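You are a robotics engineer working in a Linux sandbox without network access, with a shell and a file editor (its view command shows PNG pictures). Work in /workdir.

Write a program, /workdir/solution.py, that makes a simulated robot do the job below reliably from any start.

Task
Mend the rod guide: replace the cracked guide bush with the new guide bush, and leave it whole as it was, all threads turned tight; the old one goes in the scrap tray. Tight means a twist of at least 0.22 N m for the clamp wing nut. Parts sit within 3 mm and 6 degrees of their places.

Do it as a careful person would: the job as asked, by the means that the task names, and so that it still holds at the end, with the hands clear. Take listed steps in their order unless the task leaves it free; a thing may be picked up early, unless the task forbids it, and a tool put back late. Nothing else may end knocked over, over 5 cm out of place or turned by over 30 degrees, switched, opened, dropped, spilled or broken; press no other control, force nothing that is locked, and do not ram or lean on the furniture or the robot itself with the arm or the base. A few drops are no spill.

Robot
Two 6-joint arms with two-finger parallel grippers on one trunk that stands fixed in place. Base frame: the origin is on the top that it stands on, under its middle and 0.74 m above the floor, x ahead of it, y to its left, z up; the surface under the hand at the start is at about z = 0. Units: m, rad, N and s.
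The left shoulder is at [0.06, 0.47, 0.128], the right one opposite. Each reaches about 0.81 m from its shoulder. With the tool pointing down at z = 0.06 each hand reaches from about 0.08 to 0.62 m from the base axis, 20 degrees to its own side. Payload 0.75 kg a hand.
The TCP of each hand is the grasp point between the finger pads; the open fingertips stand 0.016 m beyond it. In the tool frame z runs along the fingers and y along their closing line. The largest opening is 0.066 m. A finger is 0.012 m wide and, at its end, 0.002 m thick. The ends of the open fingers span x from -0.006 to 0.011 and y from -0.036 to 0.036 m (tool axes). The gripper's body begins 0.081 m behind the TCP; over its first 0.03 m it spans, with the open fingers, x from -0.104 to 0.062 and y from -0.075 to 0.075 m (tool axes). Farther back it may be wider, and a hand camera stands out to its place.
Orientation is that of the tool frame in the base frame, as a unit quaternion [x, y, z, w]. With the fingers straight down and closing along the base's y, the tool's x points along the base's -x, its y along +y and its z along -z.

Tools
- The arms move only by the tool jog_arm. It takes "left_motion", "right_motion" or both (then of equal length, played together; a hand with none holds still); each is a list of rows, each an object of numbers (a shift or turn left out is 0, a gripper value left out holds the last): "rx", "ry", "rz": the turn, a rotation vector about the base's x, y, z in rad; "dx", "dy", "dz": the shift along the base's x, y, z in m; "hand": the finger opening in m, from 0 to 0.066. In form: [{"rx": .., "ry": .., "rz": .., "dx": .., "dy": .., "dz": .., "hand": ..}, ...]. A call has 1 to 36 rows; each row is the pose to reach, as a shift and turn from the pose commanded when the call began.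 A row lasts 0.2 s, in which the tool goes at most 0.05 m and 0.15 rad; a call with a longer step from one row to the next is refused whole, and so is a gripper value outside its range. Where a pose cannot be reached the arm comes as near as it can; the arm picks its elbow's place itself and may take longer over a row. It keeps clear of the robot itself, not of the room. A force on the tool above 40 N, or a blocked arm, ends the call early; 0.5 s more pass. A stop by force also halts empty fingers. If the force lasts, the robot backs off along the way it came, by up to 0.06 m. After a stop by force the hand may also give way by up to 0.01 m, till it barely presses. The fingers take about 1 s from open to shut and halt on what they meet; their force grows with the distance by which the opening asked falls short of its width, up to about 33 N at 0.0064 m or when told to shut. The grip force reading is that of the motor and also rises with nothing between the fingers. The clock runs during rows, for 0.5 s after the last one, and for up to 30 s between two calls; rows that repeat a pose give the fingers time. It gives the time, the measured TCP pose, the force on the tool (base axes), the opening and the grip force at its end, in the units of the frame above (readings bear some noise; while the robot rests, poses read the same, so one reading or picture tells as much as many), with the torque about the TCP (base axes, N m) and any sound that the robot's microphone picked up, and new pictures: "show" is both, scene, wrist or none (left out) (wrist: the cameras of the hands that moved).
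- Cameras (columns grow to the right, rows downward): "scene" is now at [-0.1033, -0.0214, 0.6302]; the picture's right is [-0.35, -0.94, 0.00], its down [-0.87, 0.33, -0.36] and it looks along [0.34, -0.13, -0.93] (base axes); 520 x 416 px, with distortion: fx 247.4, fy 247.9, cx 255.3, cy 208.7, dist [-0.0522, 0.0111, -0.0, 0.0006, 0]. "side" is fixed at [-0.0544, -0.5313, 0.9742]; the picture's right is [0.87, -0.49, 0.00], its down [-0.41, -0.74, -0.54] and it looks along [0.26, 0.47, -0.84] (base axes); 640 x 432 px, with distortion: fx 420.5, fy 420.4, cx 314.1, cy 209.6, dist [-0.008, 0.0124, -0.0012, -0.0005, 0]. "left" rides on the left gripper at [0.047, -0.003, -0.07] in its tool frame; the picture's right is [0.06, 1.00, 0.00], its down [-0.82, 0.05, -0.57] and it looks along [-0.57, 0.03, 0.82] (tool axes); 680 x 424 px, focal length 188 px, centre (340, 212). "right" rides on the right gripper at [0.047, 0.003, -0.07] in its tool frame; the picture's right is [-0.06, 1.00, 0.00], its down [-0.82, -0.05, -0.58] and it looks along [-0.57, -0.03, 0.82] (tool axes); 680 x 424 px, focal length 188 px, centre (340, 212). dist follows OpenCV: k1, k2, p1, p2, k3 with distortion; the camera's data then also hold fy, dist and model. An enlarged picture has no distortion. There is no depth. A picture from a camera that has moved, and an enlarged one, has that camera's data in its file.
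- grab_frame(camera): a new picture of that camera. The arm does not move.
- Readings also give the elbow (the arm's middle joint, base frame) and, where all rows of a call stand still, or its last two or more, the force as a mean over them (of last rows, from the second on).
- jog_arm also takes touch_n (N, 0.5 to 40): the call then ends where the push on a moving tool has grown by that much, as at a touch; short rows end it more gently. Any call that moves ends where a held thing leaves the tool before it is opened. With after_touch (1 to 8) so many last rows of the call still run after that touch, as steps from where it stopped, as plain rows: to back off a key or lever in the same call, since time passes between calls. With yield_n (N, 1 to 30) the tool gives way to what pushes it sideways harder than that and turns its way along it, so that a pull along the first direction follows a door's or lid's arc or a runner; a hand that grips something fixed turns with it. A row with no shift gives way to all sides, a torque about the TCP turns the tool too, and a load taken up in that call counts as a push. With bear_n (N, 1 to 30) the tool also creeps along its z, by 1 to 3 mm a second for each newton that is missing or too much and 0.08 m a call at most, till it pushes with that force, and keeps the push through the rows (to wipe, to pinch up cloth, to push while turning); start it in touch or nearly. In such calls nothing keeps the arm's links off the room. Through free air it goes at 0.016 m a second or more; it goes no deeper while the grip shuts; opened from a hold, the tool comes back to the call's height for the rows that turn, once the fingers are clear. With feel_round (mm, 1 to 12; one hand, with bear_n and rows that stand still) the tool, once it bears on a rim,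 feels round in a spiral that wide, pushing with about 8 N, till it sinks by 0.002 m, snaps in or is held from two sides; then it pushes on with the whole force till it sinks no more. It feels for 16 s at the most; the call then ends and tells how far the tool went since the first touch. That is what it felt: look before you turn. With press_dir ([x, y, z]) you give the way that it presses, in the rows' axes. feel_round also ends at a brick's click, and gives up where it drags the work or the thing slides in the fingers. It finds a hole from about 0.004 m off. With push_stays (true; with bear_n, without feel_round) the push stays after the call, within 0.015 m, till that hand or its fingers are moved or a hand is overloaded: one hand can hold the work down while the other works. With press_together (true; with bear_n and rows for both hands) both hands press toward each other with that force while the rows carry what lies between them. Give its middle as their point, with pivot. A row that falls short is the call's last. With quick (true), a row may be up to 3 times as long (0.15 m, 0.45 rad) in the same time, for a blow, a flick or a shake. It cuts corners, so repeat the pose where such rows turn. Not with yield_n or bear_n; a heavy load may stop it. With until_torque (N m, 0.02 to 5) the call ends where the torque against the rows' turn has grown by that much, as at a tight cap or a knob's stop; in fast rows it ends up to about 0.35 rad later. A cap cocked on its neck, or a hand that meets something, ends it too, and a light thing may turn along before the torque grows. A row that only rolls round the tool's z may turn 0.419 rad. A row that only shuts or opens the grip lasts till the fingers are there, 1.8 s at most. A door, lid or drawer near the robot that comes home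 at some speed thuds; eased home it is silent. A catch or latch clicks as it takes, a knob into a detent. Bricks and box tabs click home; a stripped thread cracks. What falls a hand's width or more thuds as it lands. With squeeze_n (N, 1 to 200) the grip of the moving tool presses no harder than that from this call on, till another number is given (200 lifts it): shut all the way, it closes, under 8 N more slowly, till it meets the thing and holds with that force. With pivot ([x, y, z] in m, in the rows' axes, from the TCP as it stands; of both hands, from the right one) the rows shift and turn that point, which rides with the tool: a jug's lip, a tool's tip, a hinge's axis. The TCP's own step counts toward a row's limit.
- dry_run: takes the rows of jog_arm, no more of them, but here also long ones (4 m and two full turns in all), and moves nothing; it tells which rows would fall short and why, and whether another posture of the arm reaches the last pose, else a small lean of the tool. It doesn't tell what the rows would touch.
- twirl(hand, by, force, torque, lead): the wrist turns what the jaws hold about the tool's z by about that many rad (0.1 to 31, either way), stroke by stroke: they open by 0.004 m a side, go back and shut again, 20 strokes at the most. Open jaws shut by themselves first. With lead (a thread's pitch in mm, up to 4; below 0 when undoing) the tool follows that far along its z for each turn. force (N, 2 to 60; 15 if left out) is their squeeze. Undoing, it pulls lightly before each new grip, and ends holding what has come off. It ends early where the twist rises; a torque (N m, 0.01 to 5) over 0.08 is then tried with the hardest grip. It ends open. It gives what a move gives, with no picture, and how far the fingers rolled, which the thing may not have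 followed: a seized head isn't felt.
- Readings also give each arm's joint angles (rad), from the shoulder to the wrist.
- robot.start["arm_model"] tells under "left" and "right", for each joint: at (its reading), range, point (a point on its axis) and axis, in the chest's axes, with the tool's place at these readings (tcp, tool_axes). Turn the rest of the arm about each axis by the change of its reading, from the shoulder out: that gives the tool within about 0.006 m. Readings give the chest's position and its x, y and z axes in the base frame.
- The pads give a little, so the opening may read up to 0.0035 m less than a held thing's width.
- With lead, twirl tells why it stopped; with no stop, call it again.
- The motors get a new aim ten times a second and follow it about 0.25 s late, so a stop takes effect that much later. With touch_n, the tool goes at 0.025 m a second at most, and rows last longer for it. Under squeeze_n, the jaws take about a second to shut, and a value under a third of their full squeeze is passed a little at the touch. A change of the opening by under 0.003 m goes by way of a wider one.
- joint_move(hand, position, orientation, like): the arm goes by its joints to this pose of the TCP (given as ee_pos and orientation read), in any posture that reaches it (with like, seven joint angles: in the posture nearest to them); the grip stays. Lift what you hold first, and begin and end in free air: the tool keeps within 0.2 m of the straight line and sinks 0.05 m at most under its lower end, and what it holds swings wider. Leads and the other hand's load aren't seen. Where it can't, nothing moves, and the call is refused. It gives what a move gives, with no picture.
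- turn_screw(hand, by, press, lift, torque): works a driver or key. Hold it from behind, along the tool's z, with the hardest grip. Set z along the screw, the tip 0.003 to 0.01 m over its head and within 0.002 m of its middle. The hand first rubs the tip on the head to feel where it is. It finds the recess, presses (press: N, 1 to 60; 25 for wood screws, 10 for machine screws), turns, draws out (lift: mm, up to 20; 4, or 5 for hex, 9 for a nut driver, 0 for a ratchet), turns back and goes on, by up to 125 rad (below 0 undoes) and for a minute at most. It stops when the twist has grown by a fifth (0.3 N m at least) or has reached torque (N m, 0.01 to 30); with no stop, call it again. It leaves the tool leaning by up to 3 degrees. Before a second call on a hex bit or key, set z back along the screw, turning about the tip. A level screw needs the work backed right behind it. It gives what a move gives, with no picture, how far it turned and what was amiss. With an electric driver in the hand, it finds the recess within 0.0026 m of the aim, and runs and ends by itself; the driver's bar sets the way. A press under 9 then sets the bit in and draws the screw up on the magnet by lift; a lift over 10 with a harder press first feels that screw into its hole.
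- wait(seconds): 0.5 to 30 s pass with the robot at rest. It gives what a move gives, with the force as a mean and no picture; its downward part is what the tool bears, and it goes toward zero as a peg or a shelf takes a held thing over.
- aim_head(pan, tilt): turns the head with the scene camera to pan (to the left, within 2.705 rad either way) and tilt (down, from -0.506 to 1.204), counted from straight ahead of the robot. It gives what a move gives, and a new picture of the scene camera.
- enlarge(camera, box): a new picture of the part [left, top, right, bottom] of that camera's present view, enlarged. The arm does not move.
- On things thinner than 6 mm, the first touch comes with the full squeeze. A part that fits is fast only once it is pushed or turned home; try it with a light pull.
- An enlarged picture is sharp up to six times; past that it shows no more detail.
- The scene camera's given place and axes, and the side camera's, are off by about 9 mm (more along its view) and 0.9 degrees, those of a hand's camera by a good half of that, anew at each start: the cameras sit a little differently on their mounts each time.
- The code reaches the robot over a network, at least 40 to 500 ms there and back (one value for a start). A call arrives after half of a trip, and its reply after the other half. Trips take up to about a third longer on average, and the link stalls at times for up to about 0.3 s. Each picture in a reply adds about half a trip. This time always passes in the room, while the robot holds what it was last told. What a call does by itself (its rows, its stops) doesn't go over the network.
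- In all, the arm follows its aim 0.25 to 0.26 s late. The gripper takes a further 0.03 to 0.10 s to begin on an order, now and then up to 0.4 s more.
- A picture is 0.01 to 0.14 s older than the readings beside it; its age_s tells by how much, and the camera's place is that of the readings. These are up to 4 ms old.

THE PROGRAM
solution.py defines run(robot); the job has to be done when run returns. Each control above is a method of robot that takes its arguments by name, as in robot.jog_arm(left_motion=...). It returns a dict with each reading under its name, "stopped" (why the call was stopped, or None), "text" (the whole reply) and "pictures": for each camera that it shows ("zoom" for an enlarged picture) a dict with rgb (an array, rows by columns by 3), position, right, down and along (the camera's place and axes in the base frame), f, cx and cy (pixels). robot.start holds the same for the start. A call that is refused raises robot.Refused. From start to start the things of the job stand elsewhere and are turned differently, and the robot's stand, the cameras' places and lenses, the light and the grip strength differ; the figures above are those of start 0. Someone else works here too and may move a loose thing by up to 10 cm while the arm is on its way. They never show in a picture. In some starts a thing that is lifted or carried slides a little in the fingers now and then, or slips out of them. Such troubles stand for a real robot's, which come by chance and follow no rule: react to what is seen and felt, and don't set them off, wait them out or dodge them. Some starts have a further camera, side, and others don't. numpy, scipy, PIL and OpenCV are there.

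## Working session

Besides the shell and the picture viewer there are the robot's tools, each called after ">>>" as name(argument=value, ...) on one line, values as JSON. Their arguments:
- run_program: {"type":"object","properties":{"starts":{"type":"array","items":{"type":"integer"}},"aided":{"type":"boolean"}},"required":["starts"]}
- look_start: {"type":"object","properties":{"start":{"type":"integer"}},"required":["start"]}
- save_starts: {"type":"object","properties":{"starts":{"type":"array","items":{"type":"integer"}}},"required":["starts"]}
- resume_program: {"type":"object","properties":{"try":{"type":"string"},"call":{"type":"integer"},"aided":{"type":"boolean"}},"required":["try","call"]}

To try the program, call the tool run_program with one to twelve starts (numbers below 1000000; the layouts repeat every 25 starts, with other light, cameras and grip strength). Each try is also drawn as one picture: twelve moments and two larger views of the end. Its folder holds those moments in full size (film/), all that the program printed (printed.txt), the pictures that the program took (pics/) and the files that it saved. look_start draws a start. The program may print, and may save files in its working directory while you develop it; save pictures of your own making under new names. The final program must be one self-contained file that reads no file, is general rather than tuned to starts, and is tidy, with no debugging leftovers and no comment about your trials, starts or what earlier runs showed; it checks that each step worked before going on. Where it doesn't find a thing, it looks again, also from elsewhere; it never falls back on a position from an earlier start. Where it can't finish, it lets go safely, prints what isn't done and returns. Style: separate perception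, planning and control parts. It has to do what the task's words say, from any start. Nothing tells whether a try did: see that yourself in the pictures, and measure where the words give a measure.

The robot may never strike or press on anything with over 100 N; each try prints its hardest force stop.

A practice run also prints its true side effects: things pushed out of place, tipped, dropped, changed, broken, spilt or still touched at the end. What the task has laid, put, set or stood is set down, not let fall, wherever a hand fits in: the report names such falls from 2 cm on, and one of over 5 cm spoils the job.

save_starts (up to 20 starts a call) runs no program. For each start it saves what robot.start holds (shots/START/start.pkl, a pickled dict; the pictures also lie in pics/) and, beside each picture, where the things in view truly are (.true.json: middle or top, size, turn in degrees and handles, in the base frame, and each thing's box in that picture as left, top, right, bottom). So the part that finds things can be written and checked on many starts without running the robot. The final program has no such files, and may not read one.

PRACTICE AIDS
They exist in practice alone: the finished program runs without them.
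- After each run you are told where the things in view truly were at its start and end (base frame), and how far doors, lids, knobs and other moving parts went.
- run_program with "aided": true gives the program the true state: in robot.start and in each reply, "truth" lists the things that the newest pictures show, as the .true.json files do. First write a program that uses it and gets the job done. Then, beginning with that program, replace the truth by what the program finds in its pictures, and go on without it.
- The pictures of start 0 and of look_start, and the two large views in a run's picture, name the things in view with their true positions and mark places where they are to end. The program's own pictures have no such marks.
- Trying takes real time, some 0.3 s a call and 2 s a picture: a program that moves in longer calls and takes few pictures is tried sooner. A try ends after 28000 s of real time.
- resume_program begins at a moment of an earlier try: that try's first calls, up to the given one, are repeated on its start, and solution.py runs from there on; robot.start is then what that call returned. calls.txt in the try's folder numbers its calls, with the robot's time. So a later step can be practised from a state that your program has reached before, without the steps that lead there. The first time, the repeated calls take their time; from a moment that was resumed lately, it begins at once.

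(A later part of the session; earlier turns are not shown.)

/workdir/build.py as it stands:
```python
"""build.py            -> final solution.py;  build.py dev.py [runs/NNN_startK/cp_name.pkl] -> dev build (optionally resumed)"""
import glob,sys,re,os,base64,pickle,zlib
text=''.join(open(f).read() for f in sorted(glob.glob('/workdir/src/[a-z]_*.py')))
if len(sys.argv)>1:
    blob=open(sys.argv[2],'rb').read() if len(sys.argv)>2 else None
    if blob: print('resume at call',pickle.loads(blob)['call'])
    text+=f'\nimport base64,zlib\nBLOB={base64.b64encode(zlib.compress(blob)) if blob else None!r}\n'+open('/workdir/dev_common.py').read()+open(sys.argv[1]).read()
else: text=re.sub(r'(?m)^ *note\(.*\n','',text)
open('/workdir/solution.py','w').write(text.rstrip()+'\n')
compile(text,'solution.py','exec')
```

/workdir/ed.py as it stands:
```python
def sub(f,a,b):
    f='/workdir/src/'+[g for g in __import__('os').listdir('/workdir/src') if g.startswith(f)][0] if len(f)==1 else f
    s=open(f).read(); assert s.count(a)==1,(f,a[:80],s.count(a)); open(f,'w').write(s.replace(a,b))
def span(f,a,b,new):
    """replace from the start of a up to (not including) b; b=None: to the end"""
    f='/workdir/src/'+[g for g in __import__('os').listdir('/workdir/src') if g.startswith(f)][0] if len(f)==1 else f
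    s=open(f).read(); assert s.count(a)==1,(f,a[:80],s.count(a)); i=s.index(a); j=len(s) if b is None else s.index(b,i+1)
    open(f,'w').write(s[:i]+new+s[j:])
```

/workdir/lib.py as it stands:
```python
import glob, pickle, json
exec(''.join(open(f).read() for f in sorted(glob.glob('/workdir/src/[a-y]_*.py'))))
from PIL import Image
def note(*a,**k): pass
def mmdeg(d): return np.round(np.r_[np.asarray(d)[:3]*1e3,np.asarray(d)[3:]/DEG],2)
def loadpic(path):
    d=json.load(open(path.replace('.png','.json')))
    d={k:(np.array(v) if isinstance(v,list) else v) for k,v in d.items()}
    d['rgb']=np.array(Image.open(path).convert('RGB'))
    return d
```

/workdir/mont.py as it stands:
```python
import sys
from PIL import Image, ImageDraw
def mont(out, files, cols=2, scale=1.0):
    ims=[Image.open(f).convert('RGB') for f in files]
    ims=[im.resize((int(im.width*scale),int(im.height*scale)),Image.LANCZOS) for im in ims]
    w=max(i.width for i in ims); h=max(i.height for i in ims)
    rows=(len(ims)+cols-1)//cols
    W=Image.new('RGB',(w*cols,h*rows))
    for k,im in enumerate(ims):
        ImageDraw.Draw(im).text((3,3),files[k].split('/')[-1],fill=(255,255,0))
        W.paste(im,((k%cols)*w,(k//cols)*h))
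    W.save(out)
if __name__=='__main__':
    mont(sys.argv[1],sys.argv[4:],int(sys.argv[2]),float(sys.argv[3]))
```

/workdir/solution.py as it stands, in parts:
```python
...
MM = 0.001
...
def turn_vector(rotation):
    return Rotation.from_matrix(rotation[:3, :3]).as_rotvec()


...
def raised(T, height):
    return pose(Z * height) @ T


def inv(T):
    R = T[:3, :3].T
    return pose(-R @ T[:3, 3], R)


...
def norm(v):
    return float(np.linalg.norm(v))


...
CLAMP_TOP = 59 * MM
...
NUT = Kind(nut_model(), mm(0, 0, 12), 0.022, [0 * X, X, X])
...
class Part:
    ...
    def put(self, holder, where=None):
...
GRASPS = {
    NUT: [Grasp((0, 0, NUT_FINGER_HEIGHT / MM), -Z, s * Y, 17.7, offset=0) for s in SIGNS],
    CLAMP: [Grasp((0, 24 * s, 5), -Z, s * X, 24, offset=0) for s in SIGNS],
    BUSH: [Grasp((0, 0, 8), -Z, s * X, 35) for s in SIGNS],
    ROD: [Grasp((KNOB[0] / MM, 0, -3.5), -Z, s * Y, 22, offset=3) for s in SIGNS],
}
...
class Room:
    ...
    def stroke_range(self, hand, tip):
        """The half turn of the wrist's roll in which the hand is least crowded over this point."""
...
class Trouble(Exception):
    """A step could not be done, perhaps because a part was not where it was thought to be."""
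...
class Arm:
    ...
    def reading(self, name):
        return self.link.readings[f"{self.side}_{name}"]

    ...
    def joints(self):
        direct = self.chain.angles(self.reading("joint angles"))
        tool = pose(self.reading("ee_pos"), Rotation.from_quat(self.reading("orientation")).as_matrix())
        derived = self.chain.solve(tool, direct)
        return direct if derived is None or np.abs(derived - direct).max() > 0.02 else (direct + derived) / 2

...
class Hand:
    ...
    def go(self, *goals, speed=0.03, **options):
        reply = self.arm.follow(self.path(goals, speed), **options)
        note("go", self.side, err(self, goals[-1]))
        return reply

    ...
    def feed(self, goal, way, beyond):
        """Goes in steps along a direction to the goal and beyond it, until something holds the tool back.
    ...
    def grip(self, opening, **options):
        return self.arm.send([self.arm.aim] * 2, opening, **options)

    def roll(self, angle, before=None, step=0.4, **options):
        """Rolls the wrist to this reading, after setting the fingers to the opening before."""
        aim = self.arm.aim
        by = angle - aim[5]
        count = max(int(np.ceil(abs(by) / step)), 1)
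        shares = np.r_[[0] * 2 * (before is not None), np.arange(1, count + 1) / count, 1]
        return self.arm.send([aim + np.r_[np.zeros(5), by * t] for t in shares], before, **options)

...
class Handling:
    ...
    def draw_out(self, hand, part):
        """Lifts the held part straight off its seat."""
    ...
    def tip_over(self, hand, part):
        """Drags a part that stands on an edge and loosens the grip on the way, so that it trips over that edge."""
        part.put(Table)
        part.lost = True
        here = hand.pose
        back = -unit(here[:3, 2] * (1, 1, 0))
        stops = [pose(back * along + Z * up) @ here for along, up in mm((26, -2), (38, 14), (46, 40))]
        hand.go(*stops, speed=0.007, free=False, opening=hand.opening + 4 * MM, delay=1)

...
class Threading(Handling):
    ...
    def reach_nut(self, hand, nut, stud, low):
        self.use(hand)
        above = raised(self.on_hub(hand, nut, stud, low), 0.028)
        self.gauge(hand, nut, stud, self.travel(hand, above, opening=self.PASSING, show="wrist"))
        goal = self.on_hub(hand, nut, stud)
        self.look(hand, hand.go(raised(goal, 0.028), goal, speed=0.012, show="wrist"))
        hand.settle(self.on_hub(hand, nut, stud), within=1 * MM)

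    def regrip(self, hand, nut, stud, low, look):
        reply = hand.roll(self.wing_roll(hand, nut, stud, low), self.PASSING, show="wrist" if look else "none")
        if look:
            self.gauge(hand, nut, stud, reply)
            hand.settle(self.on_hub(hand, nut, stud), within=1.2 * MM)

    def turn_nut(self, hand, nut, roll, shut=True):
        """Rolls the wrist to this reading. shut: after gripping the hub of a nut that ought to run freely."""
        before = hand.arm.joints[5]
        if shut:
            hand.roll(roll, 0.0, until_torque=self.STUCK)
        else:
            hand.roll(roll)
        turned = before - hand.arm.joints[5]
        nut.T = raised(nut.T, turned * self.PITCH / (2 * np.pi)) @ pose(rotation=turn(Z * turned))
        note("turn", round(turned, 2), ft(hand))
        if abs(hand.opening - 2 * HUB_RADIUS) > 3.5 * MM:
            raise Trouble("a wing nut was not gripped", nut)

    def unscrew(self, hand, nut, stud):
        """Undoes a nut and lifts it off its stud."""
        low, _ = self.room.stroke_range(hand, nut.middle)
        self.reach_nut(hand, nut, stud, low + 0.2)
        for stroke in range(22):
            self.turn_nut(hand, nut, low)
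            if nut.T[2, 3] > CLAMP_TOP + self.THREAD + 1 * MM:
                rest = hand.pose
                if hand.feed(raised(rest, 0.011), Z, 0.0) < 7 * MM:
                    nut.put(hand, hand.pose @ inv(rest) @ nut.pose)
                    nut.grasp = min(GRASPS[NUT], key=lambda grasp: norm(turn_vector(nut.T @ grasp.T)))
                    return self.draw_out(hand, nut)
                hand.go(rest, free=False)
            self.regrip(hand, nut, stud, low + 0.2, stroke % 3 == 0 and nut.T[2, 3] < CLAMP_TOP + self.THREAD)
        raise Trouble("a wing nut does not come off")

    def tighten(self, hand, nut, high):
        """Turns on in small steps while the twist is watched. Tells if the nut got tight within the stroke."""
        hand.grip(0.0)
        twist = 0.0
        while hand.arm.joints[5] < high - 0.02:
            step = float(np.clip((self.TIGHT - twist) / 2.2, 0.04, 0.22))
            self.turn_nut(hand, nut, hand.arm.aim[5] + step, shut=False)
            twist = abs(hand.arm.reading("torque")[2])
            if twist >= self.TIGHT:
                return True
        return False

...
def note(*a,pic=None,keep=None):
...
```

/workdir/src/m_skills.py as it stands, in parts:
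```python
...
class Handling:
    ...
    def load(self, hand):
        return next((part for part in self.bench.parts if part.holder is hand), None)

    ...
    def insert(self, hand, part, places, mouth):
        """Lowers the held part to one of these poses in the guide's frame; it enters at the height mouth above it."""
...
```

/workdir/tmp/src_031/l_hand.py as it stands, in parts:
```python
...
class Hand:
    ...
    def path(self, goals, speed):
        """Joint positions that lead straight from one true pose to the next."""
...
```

View /workdir/tmp/m.png

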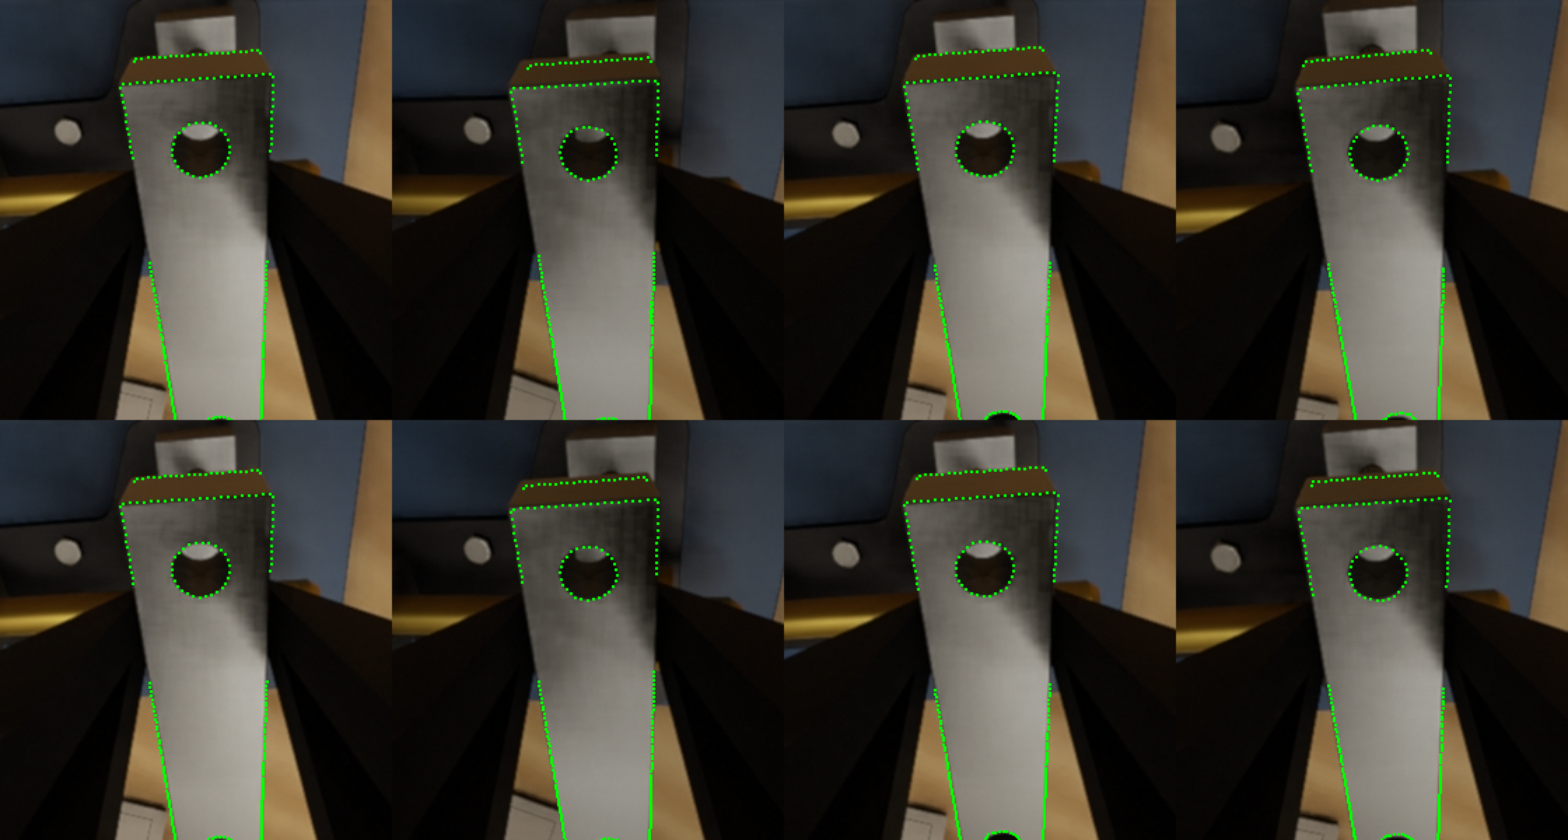

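```bash
cd /workdir && python3 mont.py tmp/m2.png 2 1 runs/034_start24/pics/093_zoom.png runs/034_start24/pics/094_right.png $(ls runs/034_start24/pics/*.png | grep -E "/(10[2-3])_" | head -2); python3 - <<'EOF'
import sys; sys.path.insert(0,'/workdir')
from ds import *
L=pickle.load(open('runs/034_start24/log.pkl','rb'))
for i in range(56,90):
    n,a,r=L[i]
    print(i,r['right_ee_pos'],r['right_joint angles'][-1],r['right_width'],[(t['centre'],t['yaw'],t.get('tilt')) for t in r['truth'] if 'nut' in t['name']][:1])
EOF
```

```text
56 [0.1821, -0.0279, 0.0864] -1.59 0.0168 [([0.184, -0.027, 0.079], 165.0, 1)]
57 [0.1824, -0.0272, 0.0907] -1.595 0.0168 [([0.184, -0.027, 0.083], 165.0, 1)]
58 [0.1829, -0.0273, 0.0953] -1.588 0.0168 [([0.185, -0.027, 0.088], 165.0, 1)]
59 [0.1824, -0.0273, 0.0993] -1.588 0.0025 [([0.184, -0.027, 0.078], 165.0, 0)]
60 [0.1826, -0.0269, 0.1044] -1.59 0.0025 [([0.184, -0.027, 0.084], 166.0, 0)]
61 [0.1826, -0.0269, 0.1045] -1.59 0.0025 [([0.184, -0.027, 0.084], 166.0, 0)]
62 [0.1826, -0.0268, 0.1045] -1.59 0.0025 [([0.184, -0.027, 0.084], 166.0, 0)]
63 [0.1824, -0.0274, 0.1047] -1.59 0.0443 [([0.184, -0.027, 0.078], 166.0, 0)]
64 [0.1931, -0.3213, 0.2002] 0.002 0.0443 [([0.184, -0.027, 0.078], 166.0, 0)]
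65 [0.2168, -0.0923, 0.1845] 0.489 0.0443 [([0.184, -0.027, 0.078], 166.0, 0)]
66 [0.1803, -0.034, 0.1158] -0.003 0.0659 [([0.184, -0.027, 0.078], 166.0, 0)]
Traceback (most recent call last):
  File "<stdin>", line 6, in <module>
KeyError: 'right_ee_pos'
```

View /workdir/tmp/m2.png

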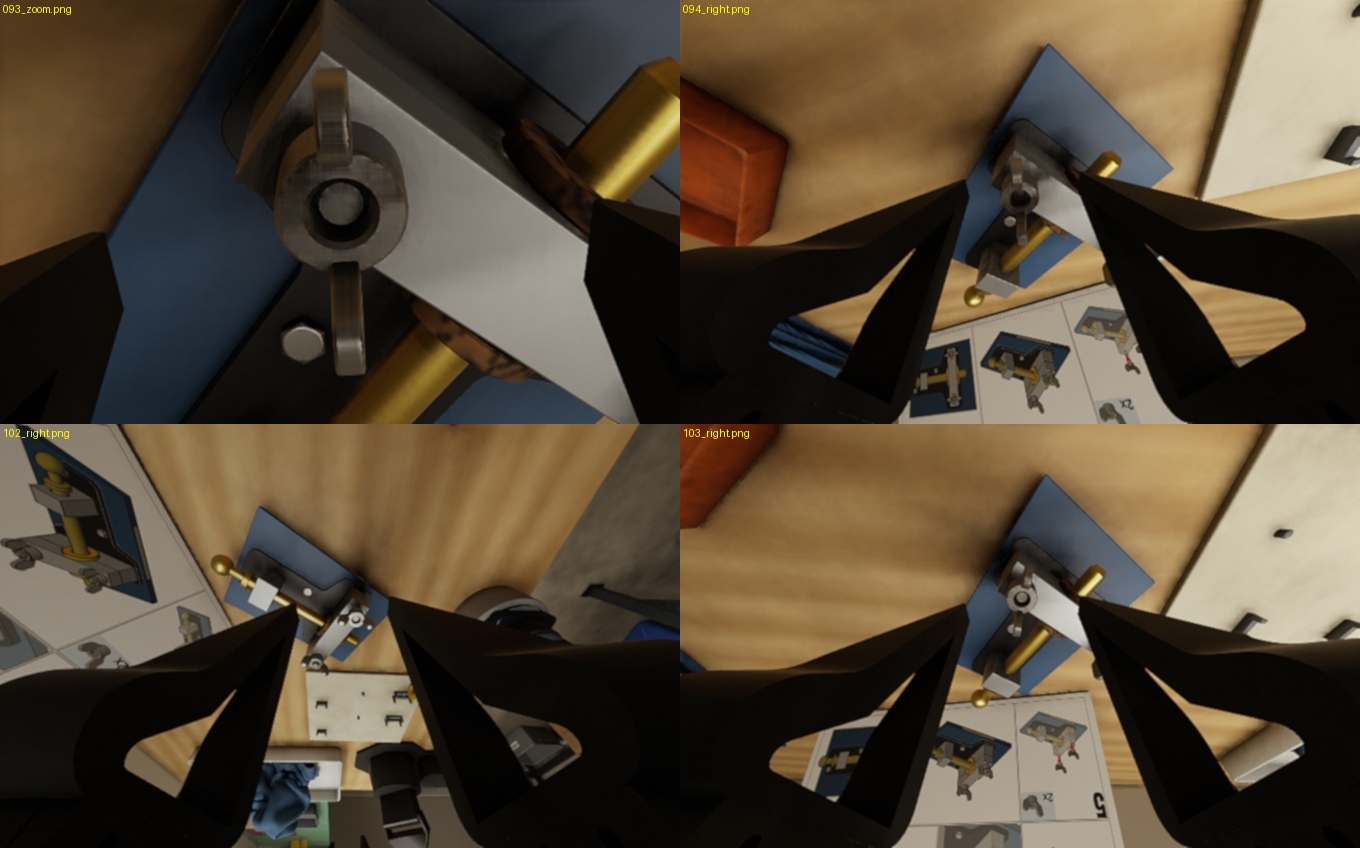

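```bash
cd /workdir && cat > tmp/e91.py <<'EOF'
import sys; sys.path.insert(0,'/workdir')
from ed import *
sub('m','delay=1)','delay=3)')
span('m','''    def turn_nut(self''','''        turned = before''','''    def turn_nut(self, hand, nut, roll, shut=True, step=0.4):
        """Rolls the wrist to this reading. shut: after gripping the hub of a nut that ought to run freely."""
        before = hand.arm.joints[5]
        if shut:
            hand.roll(roll, 0.0, step, until_torque=self.STUCK)
        else:
            hand.roll(roll)
''')
span('m','''    def unscrew(self''','''    def tighten(self''','''    def lift_off(self, hand, nut):
        """Pulls lightly at a gripped nut, and takes it off its stud if it comes. Tells if it did."""
        rest = hand.pose
        if hand.feed(raised(rest, 0.011), Z, 0.0) >= 7 * MM:
            hand.go(rest, free=False)
            return False
        nut.put(hand, hand.pose @ inv(rest) @ nut.pose)
        nut.grasp = min(GRASPS[NUT], key=lambda grasp: norm(turn_vector(nut.T @ grasp.T)))
        self.draw_out(hand, nut)
        return True

    def unscrew(self, hand, nut, stud):
        """Undoes a nut and lifts it off its stud. One that lies loose on it may jam, so it is lifted unturned."""
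        low, _ = self.room.stroke_range(hand, nut.middle)
        self.reach_nut(hand, nut, stud, low + 0.2)
        loose = nut.T[2, 3] > CLAMP_TOP + self.THREAD - 1.5 * MM
        if loose:
            hand.grip(0.0)
            if self.lift_off(hand, nut):
                return
        for stroke in range(22):
            self.turn_nut(hand, nut, low, step=0.13 if loose else 0.4)
            if nut.T[2, 3] > CLAMP_TOP + self.THREAD + 1 * MM and self.lift_off(hand, nut):
                return
            self.regrip(hand, nut, stud, low + 0.2, stroke % 3 == 0 and nut.T[2, 3] < CLAMP_TOP + self.THREAD)
        raise Trouble("a wing nut does not come off")

''')
EOF
python3 tmp/e91.py && python3 build.py && python3 chk.py && cp solution.py tmp/final_035.py && rm -rf tmp/src_035 && cp -r src tmp/src_035 && diff tmp/final_031.py solution.py; grep -c "note(" solution.py
```

```text
unknown names []
unknown attrs ['Refused']
unused []
long lines []
2355 lines
358a359
> GROOVE = Body(Lines([(mm(-10, y, 0), mm(10, y, 0)) for y in (-13.5, 13.5)]))
595a597,613
> def running_straight(view, pixels, normals):
>     """At which of these points the picture changes along the normal, and hardly at all across it."""
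>     along, across = (np.linalg.norm(np.subtract(*view.sample(view.smooth, [pixels + way, pixels - way])), axis=1)
>                      for way in (1.5 * normals, normals[:, ::-1] * (1.5, -1.5)))
>     return across < 0.3 * along
> 
> 
> def plainness(view, lines, T, others):
>     """How plainly a picture shows a few lines at about pose T, from 0 to 1; None if they are hidden."""
>     seen = inv(view.camera) @ T
>     outline = Outline(view, lines, seen, [Placed(others, inv(T))], 2.0)
>     if len(outline.points) < 8:
>         return None
>     targets, normals, weight = outline.search(seen, 3 * view.coarseness(T[:3, 3]))
>     return float((weight * running_straight(view, targets, normals)).mean())
> 
> 
607,609c625,626
<     across, along = (np.linalg.norm(np.subtract(*view.sample(view.smooth, [targets + way, targets - way])), axis=1)
<                      for way in (1.5 * normals, normals[:, ::-1] * (1.5, -1.5)))
<     met = (weight > 0) & (np.abs(outline.misfit(seen, targets, normals)[0]) < coarseness) & (along < 0.3 * across)
---
>     near = np.abs(outline.misfit(seen, targets, normals)[0]) < coarseness
>     met = (weight > 0) & near & running_straight(view, targets, normals)
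971c988,997
<         return Find(view, T, 0.0 if wrong else proof(view, kind.body, T, self.others(part)))
---
>         rating = 0.0 if wrong else proof(view, kind.body, T, self.others(part))
>         return Find(view, T, rating / 2 if part is self.clamp and self.wrong_side_up(view, T) else rating)
> 
>     def wrong_side_up(self, view, T):
>         """Whether the clamp's groove belies this pose. Little else tells it upright from lying on its back."""
>         if abs(T[2, 2]) < 0.8:
>             return False
>         on_back = T if T[2, 2] < 0 else turned_about(T, CLAMP.middle, T[:3, 1] * np.pi)
>         shown = plainness(view, GROOVE, on_back, self.others(self.clamp))
>         return shown is not None and (shown > 0.4) != (T[2, 2] < 0)
1147a1174,1178
>     def squared(self, held):
>         """A part's pose in the tool, rolled about the tool's x until the faces that are gripped lie on the pads."""
>         closing = held[:3, :3] @ self.T[:3, 1]
>         return turned_about(held, self.T[:3, 3] + self.T[:3, 2] * 6 * MM, -X * np.arcsin(closing[2]))
> 
1162c1193
<     CLAMP: [((0, y, 8.5), X, 24, 0) for y in (-44, -22, 22, 44)] + [((0, 22 * s, 8.5), Z, 17, -3) for s in SIGNS],
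---
>     CLAMP: [((0, y, 8.5), X, 24, 2.5) for y in (-44, -22, 22, 44)] + [((0, 22 * s, 8.5), Z, 17, -3) for s in SIGNS],
1524,1525c1555,1556
<     def send(self, aims, opening=None, **options):
<         """Plays aims for the joints as they are."""
---
>     def send(self, aims, opening=None, delay=0, **options):
>         """Plays aims for the joints as they are. The fingers are set to the opening after so many rows of delay."""
1531c1562
<             if opening is not None:
---
>             if opening is not None and len(rows) > delay:
1898a1930,1931
>         if part.kind is CLAMP and part.grasp.proper:
>             part.T = part.grasp.squared(part.T)
1955,1956c1988
<         """With the part standing on an edge, loosens the grip and draws it over that edge with the upper finger."""
<         hand.grip(hand.opening + 4 * MM)
---
>         """Drags a part that stands on an edge and loosens the grip on the way, so that it trips over that edge."""
1961c1993,1994
<         hand.go(*[pose(back * a + Z * b) @ here for a, b in mm((14, 0), (30, 12), (45, 40))], speed=0.004, free=False)
---
>         stops = [pose(back * along + Z * up) @ here for along, up in mm((26, -2), (38, 14), (46, 40))]
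>         hand.go(*stops, speed=0.007, free=False, opening=hand.opening + 4 * MM, delay=3)
2003c2036
<             raise Trouble(f"the {part.name} does not go in")
---
>             raise Trouble(f"the {part.name} does not go in", part)
2056c2089
<     def turn_nut(self, hand, nut, roll, shut=True):
---
>     def turn_nut(self, hand, nut, roll, shut=True, step=0.4):
2060c2093
<             hand.roll(roll, 0.0, until_torque=self.STUCK)
---
>             hand.roll(roll, 0.0, step, until_torque=self.STUCK)
2067a2101,2111
>     def lift_off(self, hand, nut):
>         """Pulls lightly at a gripped nut, and takes it off its stud if it comes. Tells if it did."""
>         rest = hand.pose
>         if hand.feed(raised(rest, 0.011), Z, 0.0) >= 7 * MM:
>             hand.go(rest, free=False)
>             return False
>         nut.put(hand, hand.pose @ inv(rest) @ nut.pose)
>         nut.grasp = min(GRASPS[NUT], key=lambda grasp: norm(turn_vector(nut.T @ grasp.T)))
>         self.draw_out(hand, nut)
>         return True
> 
2069c2113
<         """Undoes a nut and lifts it off its stud."""
---
>         """Undoes a nut and lifts it off its stud. One that lies loose on it may jam, so it is lifted unturned."""
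2071a2116,2120
>         loose = nut.T[2, 3] > CLAMP_TOP + self.THREAD - 1.5 * MM
>         if loose:
>             hand.grip(0.0)
>             if self.lift_off(hand, nut):
>                 return
2073,2080c2122,2124
<             self.turn_nut(hand, nut, low)
<             if nut.T[2, 3] > CLAMP_TOP + self.THREAD + 1 * MM:
<                 rest = hand.pose
<                 if hand.feed(raised(rest, 0.011), Z, 0.0) < 7 * MM:
<                     nut.put(hand, hand.pose @ inv(rest) @ nut.pose)
<                     nut.grasp = min(GRASPS[NUT], key=lambda grasp: norm(turn_vector(nut.T @ grasp.T)))
<                     return self.draw_out(hand, nut)
<                 hand.go(rest, free=False)
---
>             self.turn_nut(hand, nut, low, step=0.13 if loose else 0.4)
>             if nut.T[2, 3] > CLAMP_TOP + self.THREAD + 1 * MM and self.lift_off(hand, nut):
>                 return
0
```

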